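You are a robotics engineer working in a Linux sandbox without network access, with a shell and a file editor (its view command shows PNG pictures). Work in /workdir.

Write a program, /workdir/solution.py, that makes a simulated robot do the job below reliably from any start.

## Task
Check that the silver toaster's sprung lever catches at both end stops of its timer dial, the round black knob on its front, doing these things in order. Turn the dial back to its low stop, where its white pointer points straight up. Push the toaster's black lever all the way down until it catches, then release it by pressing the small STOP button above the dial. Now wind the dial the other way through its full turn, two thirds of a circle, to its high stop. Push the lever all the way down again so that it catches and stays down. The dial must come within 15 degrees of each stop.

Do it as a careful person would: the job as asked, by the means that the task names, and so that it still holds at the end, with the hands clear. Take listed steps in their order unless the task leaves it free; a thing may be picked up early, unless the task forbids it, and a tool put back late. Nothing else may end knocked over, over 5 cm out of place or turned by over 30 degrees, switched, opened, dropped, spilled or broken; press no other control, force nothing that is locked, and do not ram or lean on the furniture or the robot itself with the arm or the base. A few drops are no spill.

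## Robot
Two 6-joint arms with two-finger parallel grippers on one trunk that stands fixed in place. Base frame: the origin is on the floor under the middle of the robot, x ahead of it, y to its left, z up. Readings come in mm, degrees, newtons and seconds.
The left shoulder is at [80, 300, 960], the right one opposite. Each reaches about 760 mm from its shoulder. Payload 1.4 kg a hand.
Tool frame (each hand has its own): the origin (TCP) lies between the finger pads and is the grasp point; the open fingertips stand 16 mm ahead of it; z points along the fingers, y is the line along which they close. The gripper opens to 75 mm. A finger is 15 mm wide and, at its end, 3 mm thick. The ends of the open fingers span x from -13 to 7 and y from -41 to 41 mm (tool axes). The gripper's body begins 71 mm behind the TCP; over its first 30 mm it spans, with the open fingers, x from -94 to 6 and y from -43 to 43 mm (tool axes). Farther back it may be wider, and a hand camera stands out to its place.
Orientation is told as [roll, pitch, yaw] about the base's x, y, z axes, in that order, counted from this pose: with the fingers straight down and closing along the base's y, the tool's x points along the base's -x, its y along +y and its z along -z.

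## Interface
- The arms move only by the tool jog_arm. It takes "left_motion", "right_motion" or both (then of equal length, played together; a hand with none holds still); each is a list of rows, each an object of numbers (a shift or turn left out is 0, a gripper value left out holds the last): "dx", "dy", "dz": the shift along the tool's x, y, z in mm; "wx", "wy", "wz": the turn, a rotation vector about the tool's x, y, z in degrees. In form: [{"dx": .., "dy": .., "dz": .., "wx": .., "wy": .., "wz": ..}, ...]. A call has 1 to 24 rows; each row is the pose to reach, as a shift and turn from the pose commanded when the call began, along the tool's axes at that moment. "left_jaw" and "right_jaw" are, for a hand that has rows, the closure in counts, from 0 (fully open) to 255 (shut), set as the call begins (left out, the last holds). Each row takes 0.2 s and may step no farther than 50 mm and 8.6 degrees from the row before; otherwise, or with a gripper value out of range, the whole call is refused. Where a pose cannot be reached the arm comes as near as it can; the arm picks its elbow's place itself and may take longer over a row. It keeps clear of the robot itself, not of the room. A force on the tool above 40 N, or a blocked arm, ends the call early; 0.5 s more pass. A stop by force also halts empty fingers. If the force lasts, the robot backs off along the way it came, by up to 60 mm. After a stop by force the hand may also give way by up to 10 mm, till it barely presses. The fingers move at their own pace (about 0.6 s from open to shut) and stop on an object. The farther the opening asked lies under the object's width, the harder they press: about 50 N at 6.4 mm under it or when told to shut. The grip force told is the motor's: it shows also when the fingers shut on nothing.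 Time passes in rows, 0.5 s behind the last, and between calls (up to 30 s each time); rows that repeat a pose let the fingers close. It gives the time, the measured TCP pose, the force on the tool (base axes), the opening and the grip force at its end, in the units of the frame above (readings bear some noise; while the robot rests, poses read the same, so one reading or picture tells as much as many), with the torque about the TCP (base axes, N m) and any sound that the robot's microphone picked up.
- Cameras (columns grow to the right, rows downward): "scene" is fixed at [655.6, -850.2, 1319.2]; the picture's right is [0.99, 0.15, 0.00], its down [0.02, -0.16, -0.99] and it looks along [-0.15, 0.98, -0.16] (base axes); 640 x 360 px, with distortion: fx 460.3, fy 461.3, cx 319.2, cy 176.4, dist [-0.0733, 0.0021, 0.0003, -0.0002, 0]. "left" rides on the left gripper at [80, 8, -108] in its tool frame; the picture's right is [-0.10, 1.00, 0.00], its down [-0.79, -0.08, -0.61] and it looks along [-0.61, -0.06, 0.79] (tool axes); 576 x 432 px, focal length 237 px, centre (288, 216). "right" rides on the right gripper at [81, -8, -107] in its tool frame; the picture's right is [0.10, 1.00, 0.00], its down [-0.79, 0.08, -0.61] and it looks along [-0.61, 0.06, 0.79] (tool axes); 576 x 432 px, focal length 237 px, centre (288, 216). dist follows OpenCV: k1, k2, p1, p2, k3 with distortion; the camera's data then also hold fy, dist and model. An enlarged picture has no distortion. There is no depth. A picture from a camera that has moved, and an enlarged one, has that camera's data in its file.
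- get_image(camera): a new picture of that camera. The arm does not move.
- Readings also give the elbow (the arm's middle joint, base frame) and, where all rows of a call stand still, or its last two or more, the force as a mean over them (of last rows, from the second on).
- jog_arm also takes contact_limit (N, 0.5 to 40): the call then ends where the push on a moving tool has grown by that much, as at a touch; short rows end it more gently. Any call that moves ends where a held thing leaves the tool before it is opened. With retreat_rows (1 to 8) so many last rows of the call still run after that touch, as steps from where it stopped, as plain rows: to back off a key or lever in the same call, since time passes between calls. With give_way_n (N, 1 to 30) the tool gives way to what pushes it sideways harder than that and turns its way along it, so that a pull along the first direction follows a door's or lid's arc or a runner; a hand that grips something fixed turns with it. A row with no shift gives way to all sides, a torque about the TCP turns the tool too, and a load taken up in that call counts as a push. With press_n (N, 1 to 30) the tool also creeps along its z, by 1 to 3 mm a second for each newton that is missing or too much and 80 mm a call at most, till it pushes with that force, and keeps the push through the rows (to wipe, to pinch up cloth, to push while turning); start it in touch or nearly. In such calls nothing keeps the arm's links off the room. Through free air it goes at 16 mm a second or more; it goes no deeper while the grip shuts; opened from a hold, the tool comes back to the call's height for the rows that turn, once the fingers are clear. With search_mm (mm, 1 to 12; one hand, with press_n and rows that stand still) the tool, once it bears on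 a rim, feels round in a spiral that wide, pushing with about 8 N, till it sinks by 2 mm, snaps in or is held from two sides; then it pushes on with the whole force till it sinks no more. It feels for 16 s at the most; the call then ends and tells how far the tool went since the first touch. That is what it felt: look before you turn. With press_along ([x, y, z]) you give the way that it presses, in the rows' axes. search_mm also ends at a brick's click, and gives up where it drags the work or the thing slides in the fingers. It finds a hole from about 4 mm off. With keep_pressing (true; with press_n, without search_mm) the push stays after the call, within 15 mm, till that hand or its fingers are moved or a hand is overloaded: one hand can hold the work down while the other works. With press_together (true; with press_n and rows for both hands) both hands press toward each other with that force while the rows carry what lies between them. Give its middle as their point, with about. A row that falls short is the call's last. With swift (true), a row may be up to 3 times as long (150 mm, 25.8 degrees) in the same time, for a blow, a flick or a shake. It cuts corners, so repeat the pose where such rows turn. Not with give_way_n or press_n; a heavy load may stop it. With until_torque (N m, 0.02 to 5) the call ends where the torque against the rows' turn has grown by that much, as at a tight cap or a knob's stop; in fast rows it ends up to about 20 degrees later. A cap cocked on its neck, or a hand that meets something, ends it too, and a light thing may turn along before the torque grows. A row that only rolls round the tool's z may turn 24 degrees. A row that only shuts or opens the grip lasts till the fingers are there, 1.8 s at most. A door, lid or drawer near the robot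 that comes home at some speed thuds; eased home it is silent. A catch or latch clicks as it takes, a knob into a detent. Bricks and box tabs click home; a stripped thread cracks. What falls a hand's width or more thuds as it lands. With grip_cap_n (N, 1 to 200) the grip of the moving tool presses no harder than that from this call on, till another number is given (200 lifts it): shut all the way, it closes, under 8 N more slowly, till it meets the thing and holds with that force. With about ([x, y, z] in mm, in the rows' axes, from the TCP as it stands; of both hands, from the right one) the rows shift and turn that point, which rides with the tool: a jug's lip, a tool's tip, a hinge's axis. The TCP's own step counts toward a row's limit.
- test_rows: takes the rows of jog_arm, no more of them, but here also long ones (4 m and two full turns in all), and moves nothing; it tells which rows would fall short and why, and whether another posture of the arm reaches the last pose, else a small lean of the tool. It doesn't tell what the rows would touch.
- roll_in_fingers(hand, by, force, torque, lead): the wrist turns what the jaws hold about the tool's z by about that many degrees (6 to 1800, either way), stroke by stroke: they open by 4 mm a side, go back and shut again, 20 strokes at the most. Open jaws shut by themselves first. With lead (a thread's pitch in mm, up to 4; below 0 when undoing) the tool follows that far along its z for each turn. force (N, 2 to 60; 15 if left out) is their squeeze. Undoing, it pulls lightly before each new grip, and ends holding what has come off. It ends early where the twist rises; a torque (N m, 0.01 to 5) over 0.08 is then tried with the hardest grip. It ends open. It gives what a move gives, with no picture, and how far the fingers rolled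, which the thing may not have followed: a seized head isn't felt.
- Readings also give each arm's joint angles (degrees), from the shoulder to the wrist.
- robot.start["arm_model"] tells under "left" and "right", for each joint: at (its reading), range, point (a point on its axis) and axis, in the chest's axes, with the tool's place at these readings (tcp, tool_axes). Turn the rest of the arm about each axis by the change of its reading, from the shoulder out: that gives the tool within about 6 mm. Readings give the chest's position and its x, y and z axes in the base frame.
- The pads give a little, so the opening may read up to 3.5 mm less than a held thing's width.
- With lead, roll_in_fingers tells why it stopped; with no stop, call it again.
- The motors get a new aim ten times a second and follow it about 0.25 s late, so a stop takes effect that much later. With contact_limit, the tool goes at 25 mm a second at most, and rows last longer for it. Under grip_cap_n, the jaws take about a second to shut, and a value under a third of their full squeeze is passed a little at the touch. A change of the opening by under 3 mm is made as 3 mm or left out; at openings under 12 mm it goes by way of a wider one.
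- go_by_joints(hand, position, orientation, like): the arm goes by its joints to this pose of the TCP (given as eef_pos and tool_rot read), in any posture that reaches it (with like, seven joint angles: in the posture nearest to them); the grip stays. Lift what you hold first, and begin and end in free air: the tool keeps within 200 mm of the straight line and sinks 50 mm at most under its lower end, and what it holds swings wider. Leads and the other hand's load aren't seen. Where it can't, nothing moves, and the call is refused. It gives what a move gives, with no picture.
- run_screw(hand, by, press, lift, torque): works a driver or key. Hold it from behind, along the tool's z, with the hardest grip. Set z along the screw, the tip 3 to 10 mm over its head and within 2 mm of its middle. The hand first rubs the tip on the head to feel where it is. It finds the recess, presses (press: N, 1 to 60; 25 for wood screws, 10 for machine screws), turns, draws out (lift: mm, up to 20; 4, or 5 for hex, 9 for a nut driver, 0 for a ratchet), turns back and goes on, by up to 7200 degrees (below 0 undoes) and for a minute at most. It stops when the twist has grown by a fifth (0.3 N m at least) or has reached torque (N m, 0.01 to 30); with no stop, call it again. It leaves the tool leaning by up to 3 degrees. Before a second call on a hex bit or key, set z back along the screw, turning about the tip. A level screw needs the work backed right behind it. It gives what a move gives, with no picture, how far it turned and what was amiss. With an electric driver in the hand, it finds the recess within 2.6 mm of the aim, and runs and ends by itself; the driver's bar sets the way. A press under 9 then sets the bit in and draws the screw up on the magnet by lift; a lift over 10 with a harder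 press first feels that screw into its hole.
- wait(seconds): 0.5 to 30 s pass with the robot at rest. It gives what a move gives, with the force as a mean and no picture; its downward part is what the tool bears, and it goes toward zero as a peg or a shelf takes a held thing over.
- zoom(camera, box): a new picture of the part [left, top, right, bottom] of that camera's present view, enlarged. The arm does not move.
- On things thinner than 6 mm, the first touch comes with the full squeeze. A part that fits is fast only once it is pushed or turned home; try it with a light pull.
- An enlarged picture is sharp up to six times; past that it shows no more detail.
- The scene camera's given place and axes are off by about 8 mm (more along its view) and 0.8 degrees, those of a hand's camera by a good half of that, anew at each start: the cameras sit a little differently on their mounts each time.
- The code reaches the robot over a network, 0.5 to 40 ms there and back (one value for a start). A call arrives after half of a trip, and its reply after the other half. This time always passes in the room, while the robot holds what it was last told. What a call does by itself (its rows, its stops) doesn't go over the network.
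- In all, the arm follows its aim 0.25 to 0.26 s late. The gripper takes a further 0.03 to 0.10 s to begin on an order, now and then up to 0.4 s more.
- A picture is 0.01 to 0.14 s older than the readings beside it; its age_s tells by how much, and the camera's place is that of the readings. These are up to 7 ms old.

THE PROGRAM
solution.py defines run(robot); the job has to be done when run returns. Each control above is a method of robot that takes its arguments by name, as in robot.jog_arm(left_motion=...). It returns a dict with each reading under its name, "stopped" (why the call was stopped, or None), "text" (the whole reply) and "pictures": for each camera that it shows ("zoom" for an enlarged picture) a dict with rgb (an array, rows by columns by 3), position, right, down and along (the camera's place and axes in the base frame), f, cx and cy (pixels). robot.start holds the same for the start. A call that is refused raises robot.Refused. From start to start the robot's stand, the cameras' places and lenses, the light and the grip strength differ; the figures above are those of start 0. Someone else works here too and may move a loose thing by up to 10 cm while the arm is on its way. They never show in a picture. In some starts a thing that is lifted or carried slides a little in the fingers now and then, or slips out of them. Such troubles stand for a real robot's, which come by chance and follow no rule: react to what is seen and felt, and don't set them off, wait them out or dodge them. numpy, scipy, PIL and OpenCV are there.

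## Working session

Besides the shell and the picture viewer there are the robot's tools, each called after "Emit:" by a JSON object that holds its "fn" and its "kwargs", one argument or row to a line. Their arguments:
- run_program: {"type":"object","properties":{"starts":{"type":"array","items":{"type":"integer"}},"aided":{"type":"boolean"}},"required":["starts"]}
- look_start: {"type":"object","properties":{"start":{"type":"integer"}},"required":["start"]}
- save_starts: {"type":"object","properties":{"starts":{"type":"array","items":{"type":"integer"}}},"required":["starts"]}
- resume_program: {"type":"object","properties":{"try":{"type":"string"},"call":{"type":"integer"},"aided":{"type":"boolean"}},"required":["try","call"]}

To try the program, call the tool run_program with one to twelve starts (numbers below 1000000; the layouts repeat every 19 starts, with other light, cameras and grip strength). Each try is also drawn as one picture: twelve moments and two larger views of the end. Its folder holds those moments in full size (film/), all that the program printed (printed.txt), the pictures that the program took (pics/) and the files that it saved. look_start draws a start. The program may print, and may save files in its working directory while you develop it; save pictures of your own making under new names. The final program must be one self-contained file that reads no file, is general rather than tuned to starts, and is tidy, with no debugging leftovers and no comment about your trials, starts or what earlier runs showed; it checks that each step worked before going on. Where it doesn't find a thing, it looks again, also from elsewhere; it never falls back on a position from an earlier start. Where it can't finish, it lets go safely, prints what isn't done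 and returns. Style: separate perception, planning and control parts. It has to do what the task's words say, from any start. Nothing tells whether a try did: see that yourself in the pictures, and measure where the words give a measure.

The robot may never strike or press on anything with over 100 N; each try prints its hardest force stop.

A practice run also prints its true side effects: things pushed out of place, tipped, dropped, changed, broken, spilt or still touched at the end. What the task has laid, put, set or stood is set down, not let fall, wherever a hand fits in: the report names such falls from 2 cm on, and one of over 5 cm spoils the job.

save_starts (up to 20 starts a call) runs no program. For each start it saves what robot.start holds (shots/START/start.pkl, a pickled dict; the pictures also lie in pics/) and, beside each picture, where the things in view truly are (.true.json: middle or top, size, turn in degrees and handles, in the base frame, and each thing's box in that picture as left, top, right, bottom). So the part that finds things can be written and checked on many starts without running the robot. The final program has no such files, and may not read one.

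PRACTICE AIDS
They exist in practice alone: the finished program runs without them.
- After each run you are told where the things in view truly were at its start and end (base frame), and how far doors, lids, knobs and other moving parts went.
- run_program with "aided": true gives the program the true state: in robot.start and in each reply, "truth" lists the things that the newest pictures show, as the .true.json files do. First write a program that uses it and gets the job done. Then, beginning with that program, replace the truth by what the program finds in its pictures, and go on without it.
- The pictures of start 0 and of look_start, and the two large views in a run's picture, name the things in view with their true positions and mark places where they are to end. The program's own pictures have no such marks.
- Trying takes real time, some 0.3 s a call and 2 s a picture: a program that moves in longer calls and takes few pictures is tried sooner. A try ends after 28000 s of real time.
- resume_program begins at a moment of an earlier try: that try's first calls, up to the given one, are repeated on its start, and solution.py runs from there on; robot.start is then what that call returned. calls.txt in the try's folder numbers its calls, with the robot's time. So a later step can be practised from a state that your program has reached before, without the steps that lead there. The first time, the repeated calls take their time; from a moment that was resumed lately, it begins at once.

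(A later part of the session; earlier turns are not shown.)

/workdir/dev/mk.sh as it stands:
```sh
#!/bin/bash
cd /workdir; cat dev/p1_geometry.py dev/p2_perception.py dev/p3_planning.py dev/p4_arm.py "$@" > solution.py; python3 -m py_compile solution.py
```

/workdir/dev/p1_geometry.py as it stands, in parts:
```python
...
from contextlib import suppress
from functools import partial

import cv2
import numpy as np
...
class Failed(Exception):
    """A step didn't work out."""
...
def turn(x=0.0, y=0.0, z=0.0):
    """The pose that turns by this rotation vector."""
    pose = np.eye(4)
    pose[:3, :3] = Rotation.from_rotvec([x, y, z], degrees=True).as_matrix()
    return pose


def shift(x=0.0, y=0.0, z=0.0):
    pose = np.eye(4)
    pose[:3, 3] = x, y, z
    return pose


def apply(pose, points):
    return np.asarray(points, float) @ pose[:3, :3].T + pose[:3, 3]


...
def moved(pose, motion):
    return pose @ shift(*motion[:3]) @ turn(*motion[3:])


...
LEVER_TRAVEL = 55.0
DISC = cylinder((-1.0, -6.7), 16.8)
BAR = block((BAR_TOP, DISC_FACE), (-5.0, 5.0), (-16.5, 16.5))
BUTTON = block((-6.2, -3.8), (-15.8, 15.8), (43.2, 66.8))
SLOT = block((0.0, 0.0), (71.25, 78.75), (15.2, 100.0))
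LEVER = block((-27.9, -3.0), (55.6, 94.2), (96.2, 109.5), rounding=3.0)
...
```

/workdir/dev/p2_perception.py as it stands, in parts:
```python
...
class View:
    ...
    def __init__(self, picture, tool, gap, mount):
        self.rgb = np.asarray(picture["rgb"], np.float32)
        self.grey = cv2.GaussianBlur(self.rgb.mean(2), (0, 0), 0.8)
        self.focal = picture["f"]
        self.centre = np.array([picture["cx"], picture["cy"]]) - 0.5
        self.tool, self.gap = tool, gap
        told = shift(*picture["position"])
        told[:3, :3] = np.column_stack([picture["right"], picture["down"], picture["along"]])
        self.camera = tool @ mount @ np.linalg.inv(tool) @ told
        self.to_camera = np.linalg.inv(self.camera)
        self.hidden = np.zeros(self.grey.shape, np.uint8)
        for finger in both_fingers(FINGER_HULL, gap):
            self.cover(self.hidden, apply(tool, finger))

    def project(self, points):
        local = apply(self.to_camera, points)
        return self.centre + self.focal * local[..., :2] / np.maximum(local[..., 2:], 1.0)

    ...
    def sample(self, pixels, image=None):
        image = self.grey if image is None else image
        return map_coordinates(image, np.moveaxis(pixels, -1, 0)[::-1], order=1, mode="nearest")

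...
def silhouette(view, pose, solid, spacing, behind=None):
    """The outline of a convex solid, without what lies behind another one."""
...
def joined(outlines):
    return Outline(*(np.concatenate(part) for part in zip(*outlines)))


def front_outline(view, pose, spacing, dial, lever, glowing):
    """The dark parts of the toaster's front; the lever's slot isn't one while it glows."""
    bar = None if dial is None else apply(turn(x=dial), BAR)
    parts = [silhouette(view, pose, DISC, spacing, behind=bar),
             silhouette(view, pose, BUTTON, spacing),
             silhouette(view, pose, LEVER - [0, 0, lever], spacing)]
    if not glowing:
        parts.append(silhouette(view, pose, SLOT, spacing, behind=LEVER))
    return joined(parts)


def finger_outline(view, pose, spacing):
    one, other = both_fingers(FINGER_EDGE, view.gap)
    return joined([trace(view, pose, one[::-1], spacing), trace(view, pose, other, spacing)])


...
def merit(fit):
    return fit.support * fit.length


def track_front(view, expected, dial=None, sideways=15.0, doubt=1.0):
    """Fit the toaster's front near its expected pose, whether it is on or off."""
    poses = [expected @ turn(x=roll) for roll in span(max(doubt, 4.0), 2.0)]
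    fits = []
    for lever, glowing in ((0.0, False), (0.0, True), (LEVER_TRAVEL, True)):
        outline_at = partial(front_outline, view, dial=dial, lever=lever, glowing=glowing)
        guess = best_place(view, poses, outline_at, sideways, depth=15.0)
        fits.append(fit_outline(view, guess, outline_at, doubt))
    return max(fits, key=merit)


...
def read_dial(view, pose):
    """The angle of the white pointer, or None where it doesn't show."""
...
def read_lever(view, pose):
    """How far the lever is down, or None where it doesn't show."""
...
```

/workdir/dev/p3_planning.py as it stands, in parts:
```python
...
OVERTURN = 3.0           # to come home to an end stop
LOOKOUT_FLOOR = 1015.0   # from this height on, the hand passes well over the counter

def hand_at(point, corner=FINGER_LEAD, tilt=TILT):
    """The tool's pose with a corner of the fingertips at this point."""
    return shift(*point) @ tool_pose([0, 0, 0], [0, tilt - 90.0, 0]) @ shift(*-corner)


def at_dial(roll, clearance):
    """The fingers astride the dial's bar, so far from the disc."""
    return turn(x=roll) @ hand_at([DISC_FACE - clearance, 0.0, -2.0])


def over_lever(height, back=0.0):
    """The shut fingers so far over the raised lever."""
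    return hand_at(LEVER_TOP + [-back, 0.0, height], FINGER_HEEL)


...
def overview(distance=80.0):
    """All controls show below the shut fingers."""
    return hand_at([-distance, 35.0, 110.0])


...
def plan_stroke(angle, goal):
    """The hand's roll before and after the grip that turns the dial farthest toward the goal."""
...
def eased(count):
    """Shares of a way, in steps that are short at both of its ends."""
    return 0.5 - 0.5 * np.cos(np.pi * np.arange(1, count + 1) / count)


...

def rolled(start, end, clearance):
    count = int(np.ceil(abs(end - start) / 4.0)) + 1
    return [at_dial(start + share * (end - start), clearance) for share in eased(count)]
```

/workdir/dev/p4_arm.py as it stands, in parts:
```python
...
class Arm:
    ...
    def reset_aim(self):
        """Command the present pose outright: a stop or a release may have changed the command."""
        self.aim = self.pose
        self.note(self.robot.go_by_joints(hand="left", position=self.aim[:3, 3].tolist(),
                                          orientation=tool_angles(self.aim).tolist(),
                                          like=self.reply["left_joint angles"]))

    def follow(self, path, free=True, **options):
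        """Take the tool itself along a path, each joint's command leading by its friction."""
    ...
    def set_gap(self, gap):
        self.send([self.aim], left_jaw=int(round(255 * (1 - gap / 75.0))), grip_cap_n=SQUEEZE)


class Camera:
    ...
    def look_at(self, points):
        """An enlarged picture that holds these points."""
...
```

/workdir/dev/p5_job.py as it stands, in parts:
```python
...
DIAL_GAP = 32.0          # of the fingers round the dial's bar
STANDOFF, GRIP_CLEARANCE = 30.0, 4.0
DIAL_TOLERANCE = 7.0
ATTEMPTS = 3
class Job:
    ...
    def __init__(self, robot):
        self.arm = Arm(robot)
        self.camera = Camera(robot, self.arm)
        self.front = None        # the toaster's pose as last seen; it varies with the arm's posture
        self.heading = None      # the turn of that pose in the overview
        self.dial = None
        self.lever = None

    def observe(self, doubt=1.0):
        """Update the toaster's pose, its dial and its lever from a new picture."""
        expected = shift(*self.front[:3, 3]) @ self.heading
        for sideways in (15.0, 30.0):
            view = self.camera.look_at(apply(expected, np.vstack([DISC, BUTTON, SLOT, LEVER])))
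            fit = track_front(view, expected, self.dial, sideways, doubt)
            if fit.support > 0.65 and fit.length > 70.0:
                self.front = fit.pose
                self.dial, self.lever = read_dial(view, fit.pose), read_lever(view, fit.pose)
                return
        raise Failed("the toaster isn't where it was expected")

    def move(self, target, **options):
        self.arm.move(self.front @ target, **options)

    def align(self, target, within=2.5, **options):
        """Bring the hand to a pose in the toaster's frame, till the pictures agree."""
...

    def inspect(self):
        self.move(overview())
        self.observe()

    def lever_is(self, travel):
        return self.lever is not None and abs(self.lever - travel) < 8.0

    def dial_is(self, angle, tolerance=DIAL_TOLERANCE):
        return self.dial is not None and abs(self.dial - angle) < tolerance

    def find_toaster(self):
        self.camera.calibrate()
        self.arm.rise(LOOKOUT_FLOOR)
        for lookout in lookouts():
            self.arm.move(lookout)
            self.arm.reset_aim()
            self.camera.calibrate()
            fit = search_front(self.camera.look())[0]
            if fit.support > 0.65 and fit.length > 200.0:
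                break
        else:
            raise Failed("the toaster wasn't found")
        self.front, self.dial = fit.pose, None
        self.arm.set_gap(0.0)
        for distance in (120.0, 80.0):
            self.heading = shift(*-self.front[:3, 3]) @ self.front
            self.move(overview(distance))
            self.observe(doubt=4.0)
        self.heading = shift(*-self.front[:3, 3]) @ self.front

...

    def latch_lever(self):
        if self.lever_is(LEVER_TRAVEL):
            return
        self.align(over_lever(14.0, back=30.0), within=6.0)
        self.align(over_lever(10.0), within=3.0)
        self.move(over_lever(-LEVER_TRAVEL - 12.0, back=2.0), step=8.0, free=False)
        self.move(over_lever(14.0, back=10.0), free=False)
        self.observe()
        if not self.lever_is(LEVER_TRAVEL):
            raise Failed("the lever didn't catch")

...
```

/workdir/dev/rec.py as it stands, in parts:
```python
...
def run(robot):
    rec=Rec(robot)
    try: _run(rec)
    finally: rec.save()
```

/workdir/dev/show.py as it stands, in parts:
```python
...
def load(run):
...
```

View /workdir/pics/s.png

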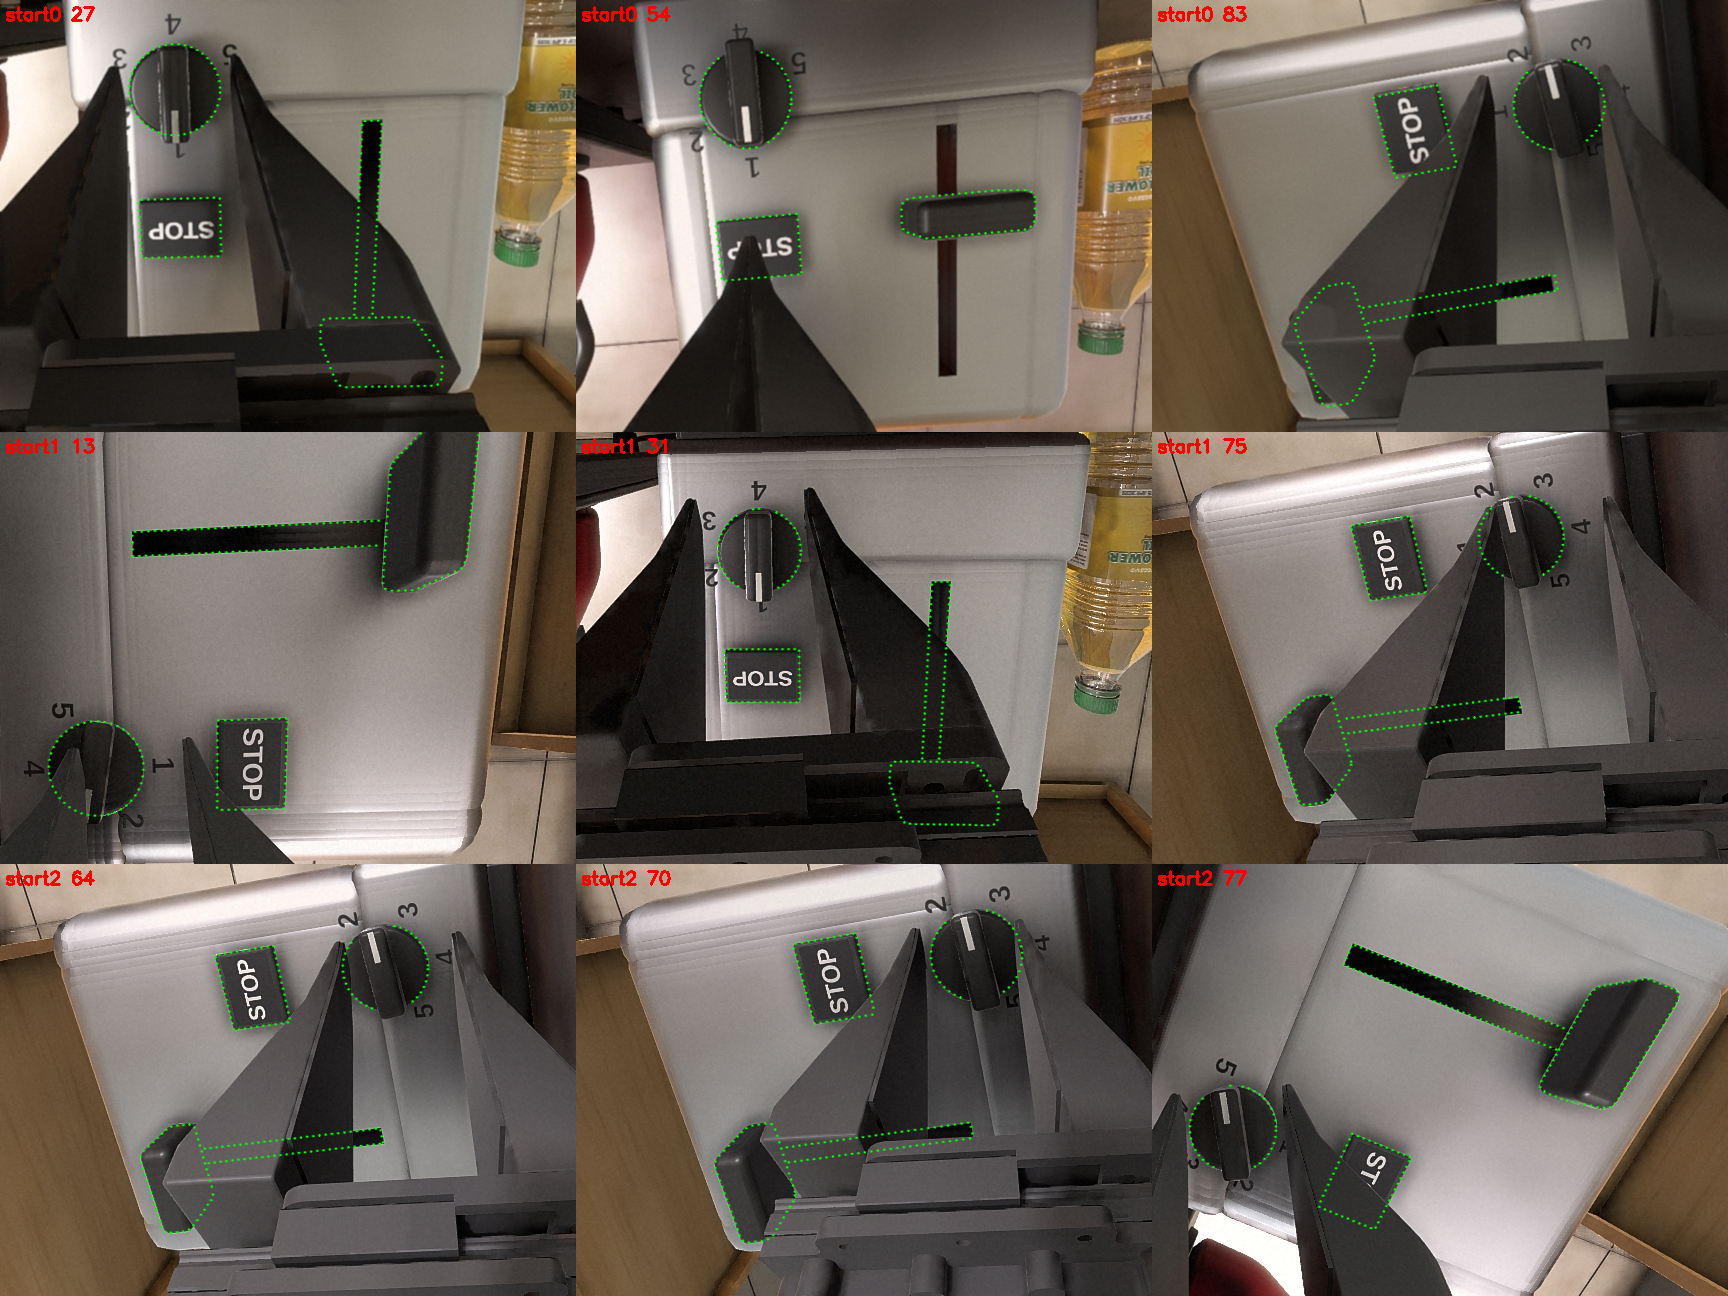

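```bash
cd /workdir && python3 - <<'E'
exec(open('dev/show.py').read().split("if __name__")[0])
V,P,L=load('runs/006_start0')
for i in (54,108,106):
    v=V[i](); zs=np.arange(100,120,.5); print(i,[(z,int(g)) for z,g in zip(zs.tolist(),v.sample(v.project(apply(P[i][0],[[0,75,z] for z in zs]))))][16:36])
E
python3 - <<'E'
s=open('/workdir/dev/p2_perception.py').read()
a=s.index('def front_outline'); b=s.index('def finger_outline')
s=s[:a]+'''def front_outline(view, pose, spacing, dial, travel, glowing):
    """The dark parts of the toaster's front; the lever's slot isn't one while it glows."""
    bar = None if dial is None else apply(turn(x=dial), BAR)
    lever = LEVER - [0, 0, travel]
    parts = [silhouette(view, pose, DISC, spacing, behind=bar),
             silhouette(view, pose, BUTTON, spacing),
             silhouette(view, pose, lever, spacing)]
    if not glowing:
        parts.append(silhouette(view, pose, SLOT, spacing, behind=lever))
    return joined(parts)


'''+s[b:]
s=s.replace('''    for lever, glowing in ((0.0, False), (0.0, True), (LEVER_TRAVEL, True)):
        outline_at = partial(front_outline, view, dial=dial, lever=lever, glowing=glowing)''','''    for travel, glowing in product((0.0, LEVER_TRAVEL), (False, True)):
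        outline_at = partial(front_outline, view, dial=dial, travel=travel, glowing=glowing)''')
open('/workdir/dev/p2_perception.py','w').write(s)
s=open('/workdir/dev/p1_geometry.py').read()
s=s.replace("from functools import partial\n","from functools import partial\nfrom itertools import product\n")
open('/workdir/dev/p1_geometry.py','w').write(s)

s=open('/workdir/dev/p3_planning.py').read()
s=s.replace("return hand_at([-distance, 35.0, 110.0])","return hand_at([-distance, 15.0, 85.0])")
s=s.replace('''def over_lever(''','''def off_dial(roll):
    """Back from the dial and raised, where the hand can roll freely."""
    return shift(z=15.0) @ at_dial(roll, 45.0)


def over_lever(''')
s=s.replace("LOOKOUT_FLOOR =","GRIP_CLEARANCE = 4.0     # between the fingertips and the dial's disc\nLOOKOUT_FLOOR =")
a=s.index('def rolled(')
s=s[:a]+'''def stroke_path(front, start, end, places):
    """The hand's way round the dial's axis, in the base frame.

    The arm's readings err differently at each roll. The places are where the dial
    seems to be at evenly spaced rolls from start to end; the way drifts as they do.
    """
    drifts = np.array(places) - places[0]
    marks = np.linspace(0.0, 1.0, len(drifts))
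    return [shift(*(np.interp(share, marks, drift) for drift in drifts.T))
            @ front @ at_dial(start + share * (end - start), GRIP_CLEARANCE)
            for share in eased(int(np.ceil(abs(end - start) / 4.0)) + 1)]


'''
open('/workdir/dev/p3_planning.py','w').write(s)

s=open('/workdir/dev/p5_job.py').read()
s=s.replace("STANDOFF, GRIP_CLEARANCE = 30.0, 4.0\n","")
a=s.index("        self.front = None        #"); b=s.index("    def move(self, target")
s=s[:a]+'''        self.front = None        # the toaster's pose as last seen; it varies with the arm's posture
        self.anchor = None       # that pose as seen from the overview
        self.dial = None         # the last reading since the dial was touched
        self.lever = None        # the reading in the last picture

    def observe(self, doubt=1.0):
        """Update the toaster's pose, its dial and its lever from a new picture."""
        expected = shift(*self.front[:3, 3] - self.anchor[:3, 3]) @ self.anchor
        for sideways in (15.0, 30.0):
            view = self.camera.look_at(apply(expected, np.vstack([DISC, BUTTON, SLOT, LEVER])))
            fit = track_front(view, expected, self.dial, sideways, doubt)
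            if fit.support > 0.62 and fit.length > 70.0:
                dial = read_dial(view, fit.pose)
                self.dial = self.dial if dial is None else dial
                self.front, self.lever = fit.pose, read_lever(view, fit.pose)
                return
        raise Failed("the toaster isn't where it was expected")

'''+s[b:]
a=s.index("    def inspect(self):"); b=s.index("    def lever_is")
s=s[:a]+'''    def inspect(self, distance=80.0, doubt=1.0):
        """Look at all controls from the overview."""
        if self.arm.gap > 3.0:
            self.arm.set_gap(0.0)
        self.front = self.anchor
        self.move(overview(distance))
        self.observe(doubt)
        self.anchor = self.front

'''+s[b:]
a=s.index("        self.front, self.dial = fit.pose, None"); b=s.index("    def latch_lever")
s=s[:a]+'''        self.anchor, self.dial = fit.pose, None
        self.inspect(distance=130.0, doubt=4.0)
        self.inspect(doubt=4.0)

    def rehearse(self, start, end):
        """Go through a stroke's rolls backward, off the dial, and note where it seems to be."""
        places = []
        for roll in np.linspace(end, start, int(np.ceil(abs(end - start) / 50.0)) + 1):
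            self.move(off_dial(roll))
            self.observe()
            places.append(self.front[:3, 3])
        return places[::-1]

    def stroke(self, start, end):
        """Grip the dial's bar, roll the hand from start to end and let go."""
        self.arm.set_gap(DIAL_GAP)
        places = self.rehearse(start, end)
        self.align(at_dial(start, 18.0))
        self.align(at_dial(start, GRIP_CLEARANCE), step=8.0, free=False)
        self.dial = None
        self.arm.set_gap(0.0)
        if not 6.0 < self.arm.gap < 15.0:
            raise Failed("the fingers missed the dial's bar")
        self.arm.follow(stroke_path(self.front, start, end, places), free=False)
        self.arm.set_gap(DIAL_GAP)
        self.front = shift(*places[-1] - places[0]) @ self.front
        self.move(off_dial(end), free=False)
        self.arm.reset_aim()

    def turn_dial(self, goal):
        for _ in range(4):
            if self.dial is None:
                raise Failed("the dial's pointer doesn't show")
            if self.dial_is(goal):
                return
            self.stroke(*plan_stroke(self.dial, goal))
            self.inspect()
        if not self.dial_is(goal, DIAL_TOLERANCE + 3.0):
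            raise Failed("the dial doesn't get to its stop")

'''+s[b:]
open('/workdir/dev/p5_job.py','w').write(s)
E
```

```text
54 [(108.0, 21), (108.5, 20), (109.0, 18), (109.5, 17), (110.0, 18), (110.5, 18), (111.0, 18), (111.5, 17), (112.0, 16), (112.5, 15), (113.0, 12), (113.5, 9), (114.0, 9), (114.5, 9), (115.0, 10), (115.5, 11), (116.0, 12), (116.5, 12), (117.0, 23), (117.5, 55)]
108 [(108.0, 45), (108.5, 44), (109.0, 45), (109.5, 45), (110.0, 43), (110.5, 42), (111.0, 42), (111.5, 42), (112.0, 49), (112.5, 71), (113.0, 111), (113.5, 160), (114.0, 198), (114.5, 218), (115.0, 227), (115.5, 232), (116.0, 237), (116.5, 240), (117.0, 242), (117.5, 239)]
106 [(108.0, 53), (108.5, 53), (109.0, 52), (109.5, 51), (110.0, 50), (110.5, 50), (111.0, 50), (111.5, 49), (112.0, 47), (112.5, 47), (113.0, 48), (113.5, 53), (114.0, 80), (114.5, 121), (115.0, 142), (115.5, 151), (116.0, 159), (116.5, 143), (117.0, 106), (117.5, 92)]
```

```bash
cd /workdir && sed -i 's/(71.25, 78.75), (15.2, 100.0))/(71.25, 78.75), (15.2, 117.5))/' dev/p1_geometry.py && cat > dev/replay.py <<'E'
"""python3 dev/replay.py runs... : refit every look from a disturbed prior"""
import os; os.environ['OMP_NUM_THREADS']='1'; os.environ['OPENBLAS_NUM_THREADS']='1'
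exec(open('dev/show.py').read().split("if __name__")[0])
from multiprocessing import Pool
cv2.setNumThreads(1)
def one(run):
    V,P,L=load(run); rng=np.random.default_rng(0); out=[]
    for i,(p,tag,d,l) in P.items():
        if i not in V: continue
        v=V[i](); e=moved(p,np.r_[rng.uniform(-11,11,3),rng.uniform(-1.5,1.5,3)])
        f=track_front(v,e,None if d=='None' or rng.random()<.3 else float(d))
        tip=apply(np.linalg.inv(p),v.tool[:3,3]); err=np.linalg.norm(apply(f.pose,tip)-apply(p,tip))
        nd=read_dial(v,f.pose); out.append((run[5:],i,tag,round(float(f.support),2),int(f.length),round(float(err),1),d,nd and round(nd,1),l,read_lever(v,f.pose)))
    return out
if __name__=='__main__':
    R=[x for o in Pool(min(os.cpu_count(),8)).map(one,sys.argv[1:]) for x in o]
    for tag in sorted({r[2] for r in R}):
        S=np.array([r[3:6] for r in R if r[2]==tag]); print(f'{tag:26s} n={len(S)} support min {S[:,0].min():.2f} med {np.median(S[:,0]):.2f} length min {S[:,1].min():.0f} err med {np.median(S[:,2]):.1f} max {S[:,2].max():.1f}')
    for r in R:
        if r[3]<.72 or r[5]>2.5 or (r[6]!='None' and (r[7] is None or abs(float(r[6])-r[7])>4)): print(r)
E
nproc; time python3 dev/replay.py runs/006_start*
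```

```text
2
find_toaster               n=10 support min 0.57 med 0.87 length min 282 err med 0.5 max 1.5
latch_and_leave:inspect    n=4 support min 0.58 med 0.66 length min 279 err med 2.8 max 4.3
latch_lever                n=6 support min 0.72 med 0.92 length min 243 err med 0.2 max 1.3
latch_lever:align          n=12 support min 0.89 med 0.95 length min 396 err med 0.2 max 0.3
press_stop:align           n=10 support min 0.74 med 0.77 length min 340 err med 1.2 max 1.4
press_stop:inspect         n=3 support min 0.82 med 0.84 length min 423 err med 0.3 max 0.5
stroke                     n=9 support min 0.90 med 0.93 length min 208 err med 0.3 max 0.8
stroke:align               n=43 support min 0.84 med 0.94 length min 159 err med 0.1 max 1.1
turn_dial:inspect          n=6 support min 0.81 med 0.85 length min 399 err med 0.2 max 0.6
('006_start0', 108, 'latch_and_leave:inspect', 0.66, 316, 0.7, '238.5', 238.6, '57.0', 57.5)
('006_start1', 100, 'latch_and_leave:inspect', 0.58, 279, 4.3, '239.7', 246.5, '57.5', 57.0)
('006_start2', 90, 'latch_and_leave:inspect', 0.65, 339, 4.3, 'None', 239.6, '55.0', 57.5)
('006_start2', 99, 'find_toaster', 0.57, 298, 1.5, '238.9', 239.5, '58.5', 58.0)
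('006_start2', 101, 'find_toaster', 0.59, 282, 0.3, '239.2', 239.5, '58.0', 58.0)
('006_start2', 103, 'latch_and_leave:inspect', 0.67, 321, 1.2, '239.2', 238.8, '57.5', 58.0)
real	0m41.509s
user	0m55.505s
sys	0m1.518s
```

```bash
cd /workdir && python3 - <<'E'
s=open('/workdir/dev/p2_perception.py').read()
s=s.replace("for travel, glowing in product((0.0, LEVER_TRAVEL), (False, True)):","for travel, glowing in ((0.0, False), (0.0, True), (LEVER_TRAVEL, True)):")
s=s.replace("    return fit.support * fit.length\n","    return fit.support ** 2 * fit.length\n")
open('/workdir/dev/p2_perception.py','w').write(s)
s=open('/workdir/dev/p1_geometry.py').read()
s=s.replace("from itertools import product\n","")
open('/workdir/dev/p1_geometry.py','w').write(s)
E
python3 dev/replay.py runs/006_start*; cp dev/p2_perception.py /tmp/p2.bak; sed -i 's/cv2.GaussianBlur(self.rgb.mean(2), (0, 0), 0.8)/cv2.GaussianBlur(self.rgb[..., 1:].mean(2), (0, 0), 0.8)/' dev/p2_perception.py;  python3 dev/replay.py runs/006_start*; cp /tmp/p2.bak dev/p2_perception.py; dev/mk.sh dev/p5_job.py dev/rec.py
```

```text
find_toaster               n=10 support min 0.68 med 0.87 length min 219 err med 0.5 max 0.8
latch_and_leave:inspect    n=4 support min 0.67 med 0.70 length min 213 err med 3.2 max 5.3
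latch_lever                n=6 support min 0.89 med 0.93 length min 243 err med 0.2 max 0.2
latch_lever:align          n=12 support min 0.89 med 0.95 length min 396 err med 0.2 max 0.3
press_stop:align           n=10 support min 0.80 med 0.82 length min 226 err med 0.4 max 1.1
press_stop:inspect         n=3 support min 0.82 med 0.84 length min 423 err med 0.3 max 0.5
stroke                     n=9 support min 0.90 med 0.93 length min 208 err med 0.3 max 0.8
stroke:align               n=43 support min 0.84 med 0.94 length min 159 err med 0.1 max 1.1
turn_dial:inspect          n=6 support min 0.81 med 0.85 length min 399 err med 0.2 max 0.6
('006_start1', 100, 'latch_and_leave:inspect', 0.7, 213, 5.3, '239.7', 246.4, '57.5', 55.5)
('006_start2', 90, 'latch_and_leave:inspect', 0.67, 232, 4.6, 'None', 239.4, '55.0', 57.0)
('006_start2', 99, 'find_toaster', 0.68, 232, 0.6, '238.9', 239.0, '58.5', 58.5)
('006_start2', 103, 'latch_and_leave:inspect', 0.71, 213, 1.8, '239.2', 238.2, '57.5', 58.0)
find_toaster               n=10 support min 0.69 med 0.87 length min 217 err med 0.5 max 1.1
latch_and_leave:inspect    n=4 support min 0.68 med 0.70 length min 211 err med 1.4 max 4.6
latch_lever                n=6 support min 0.91 med 0.94 length min 244 err med 0.2 max 0.3
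latch_lever:align          n=12 support min 0.89 med 0.95 length min 396 err med 0.2 max 0.3
press_stop:align           n=10 support min 0.80 med 0.81 length min 228 err med 0.4 max 1.1
press_stop:inspect         n=3 support min 0.82 med 0.84 length min 424 err med 0.3 max 0.5
stroke                     n=9 support min 0.90 med 0.93 length min 208 err med 0.3 max 0.8
stroke:align               n=43 support min 0.66 med 0.94 length min 159 err med 0.1 max 2.6
turn_dial:inspect          n=6 support min 0.81 med 0.85 length min 399 err med 0.2 max 0.6
('006_start0', 74, 'stroke:align', 0.66, 165, 2.6, '-0.6', -4.7, 'None', None)
('006_start1', 100, 'latch_and_leave:inspect', 0.7, 211, 0.2, '239.7', 239.7, '57.5', 57.5)
('006_start2', 90, 'latch_and_leave:inspect', 0.68, 234, 4.6, 'None', 239.4, '55.0', 57.0)
('006_start2', 99, 'find_toaster', 0.69, 237, 0.8, '238.9', 239.1, '58.5', 58.0)
('006_start2', 103, 'latch_and_leave:inspect', 0.71, 214, 1.7, '239.2', 238.3, '57.5', 58.0)
```

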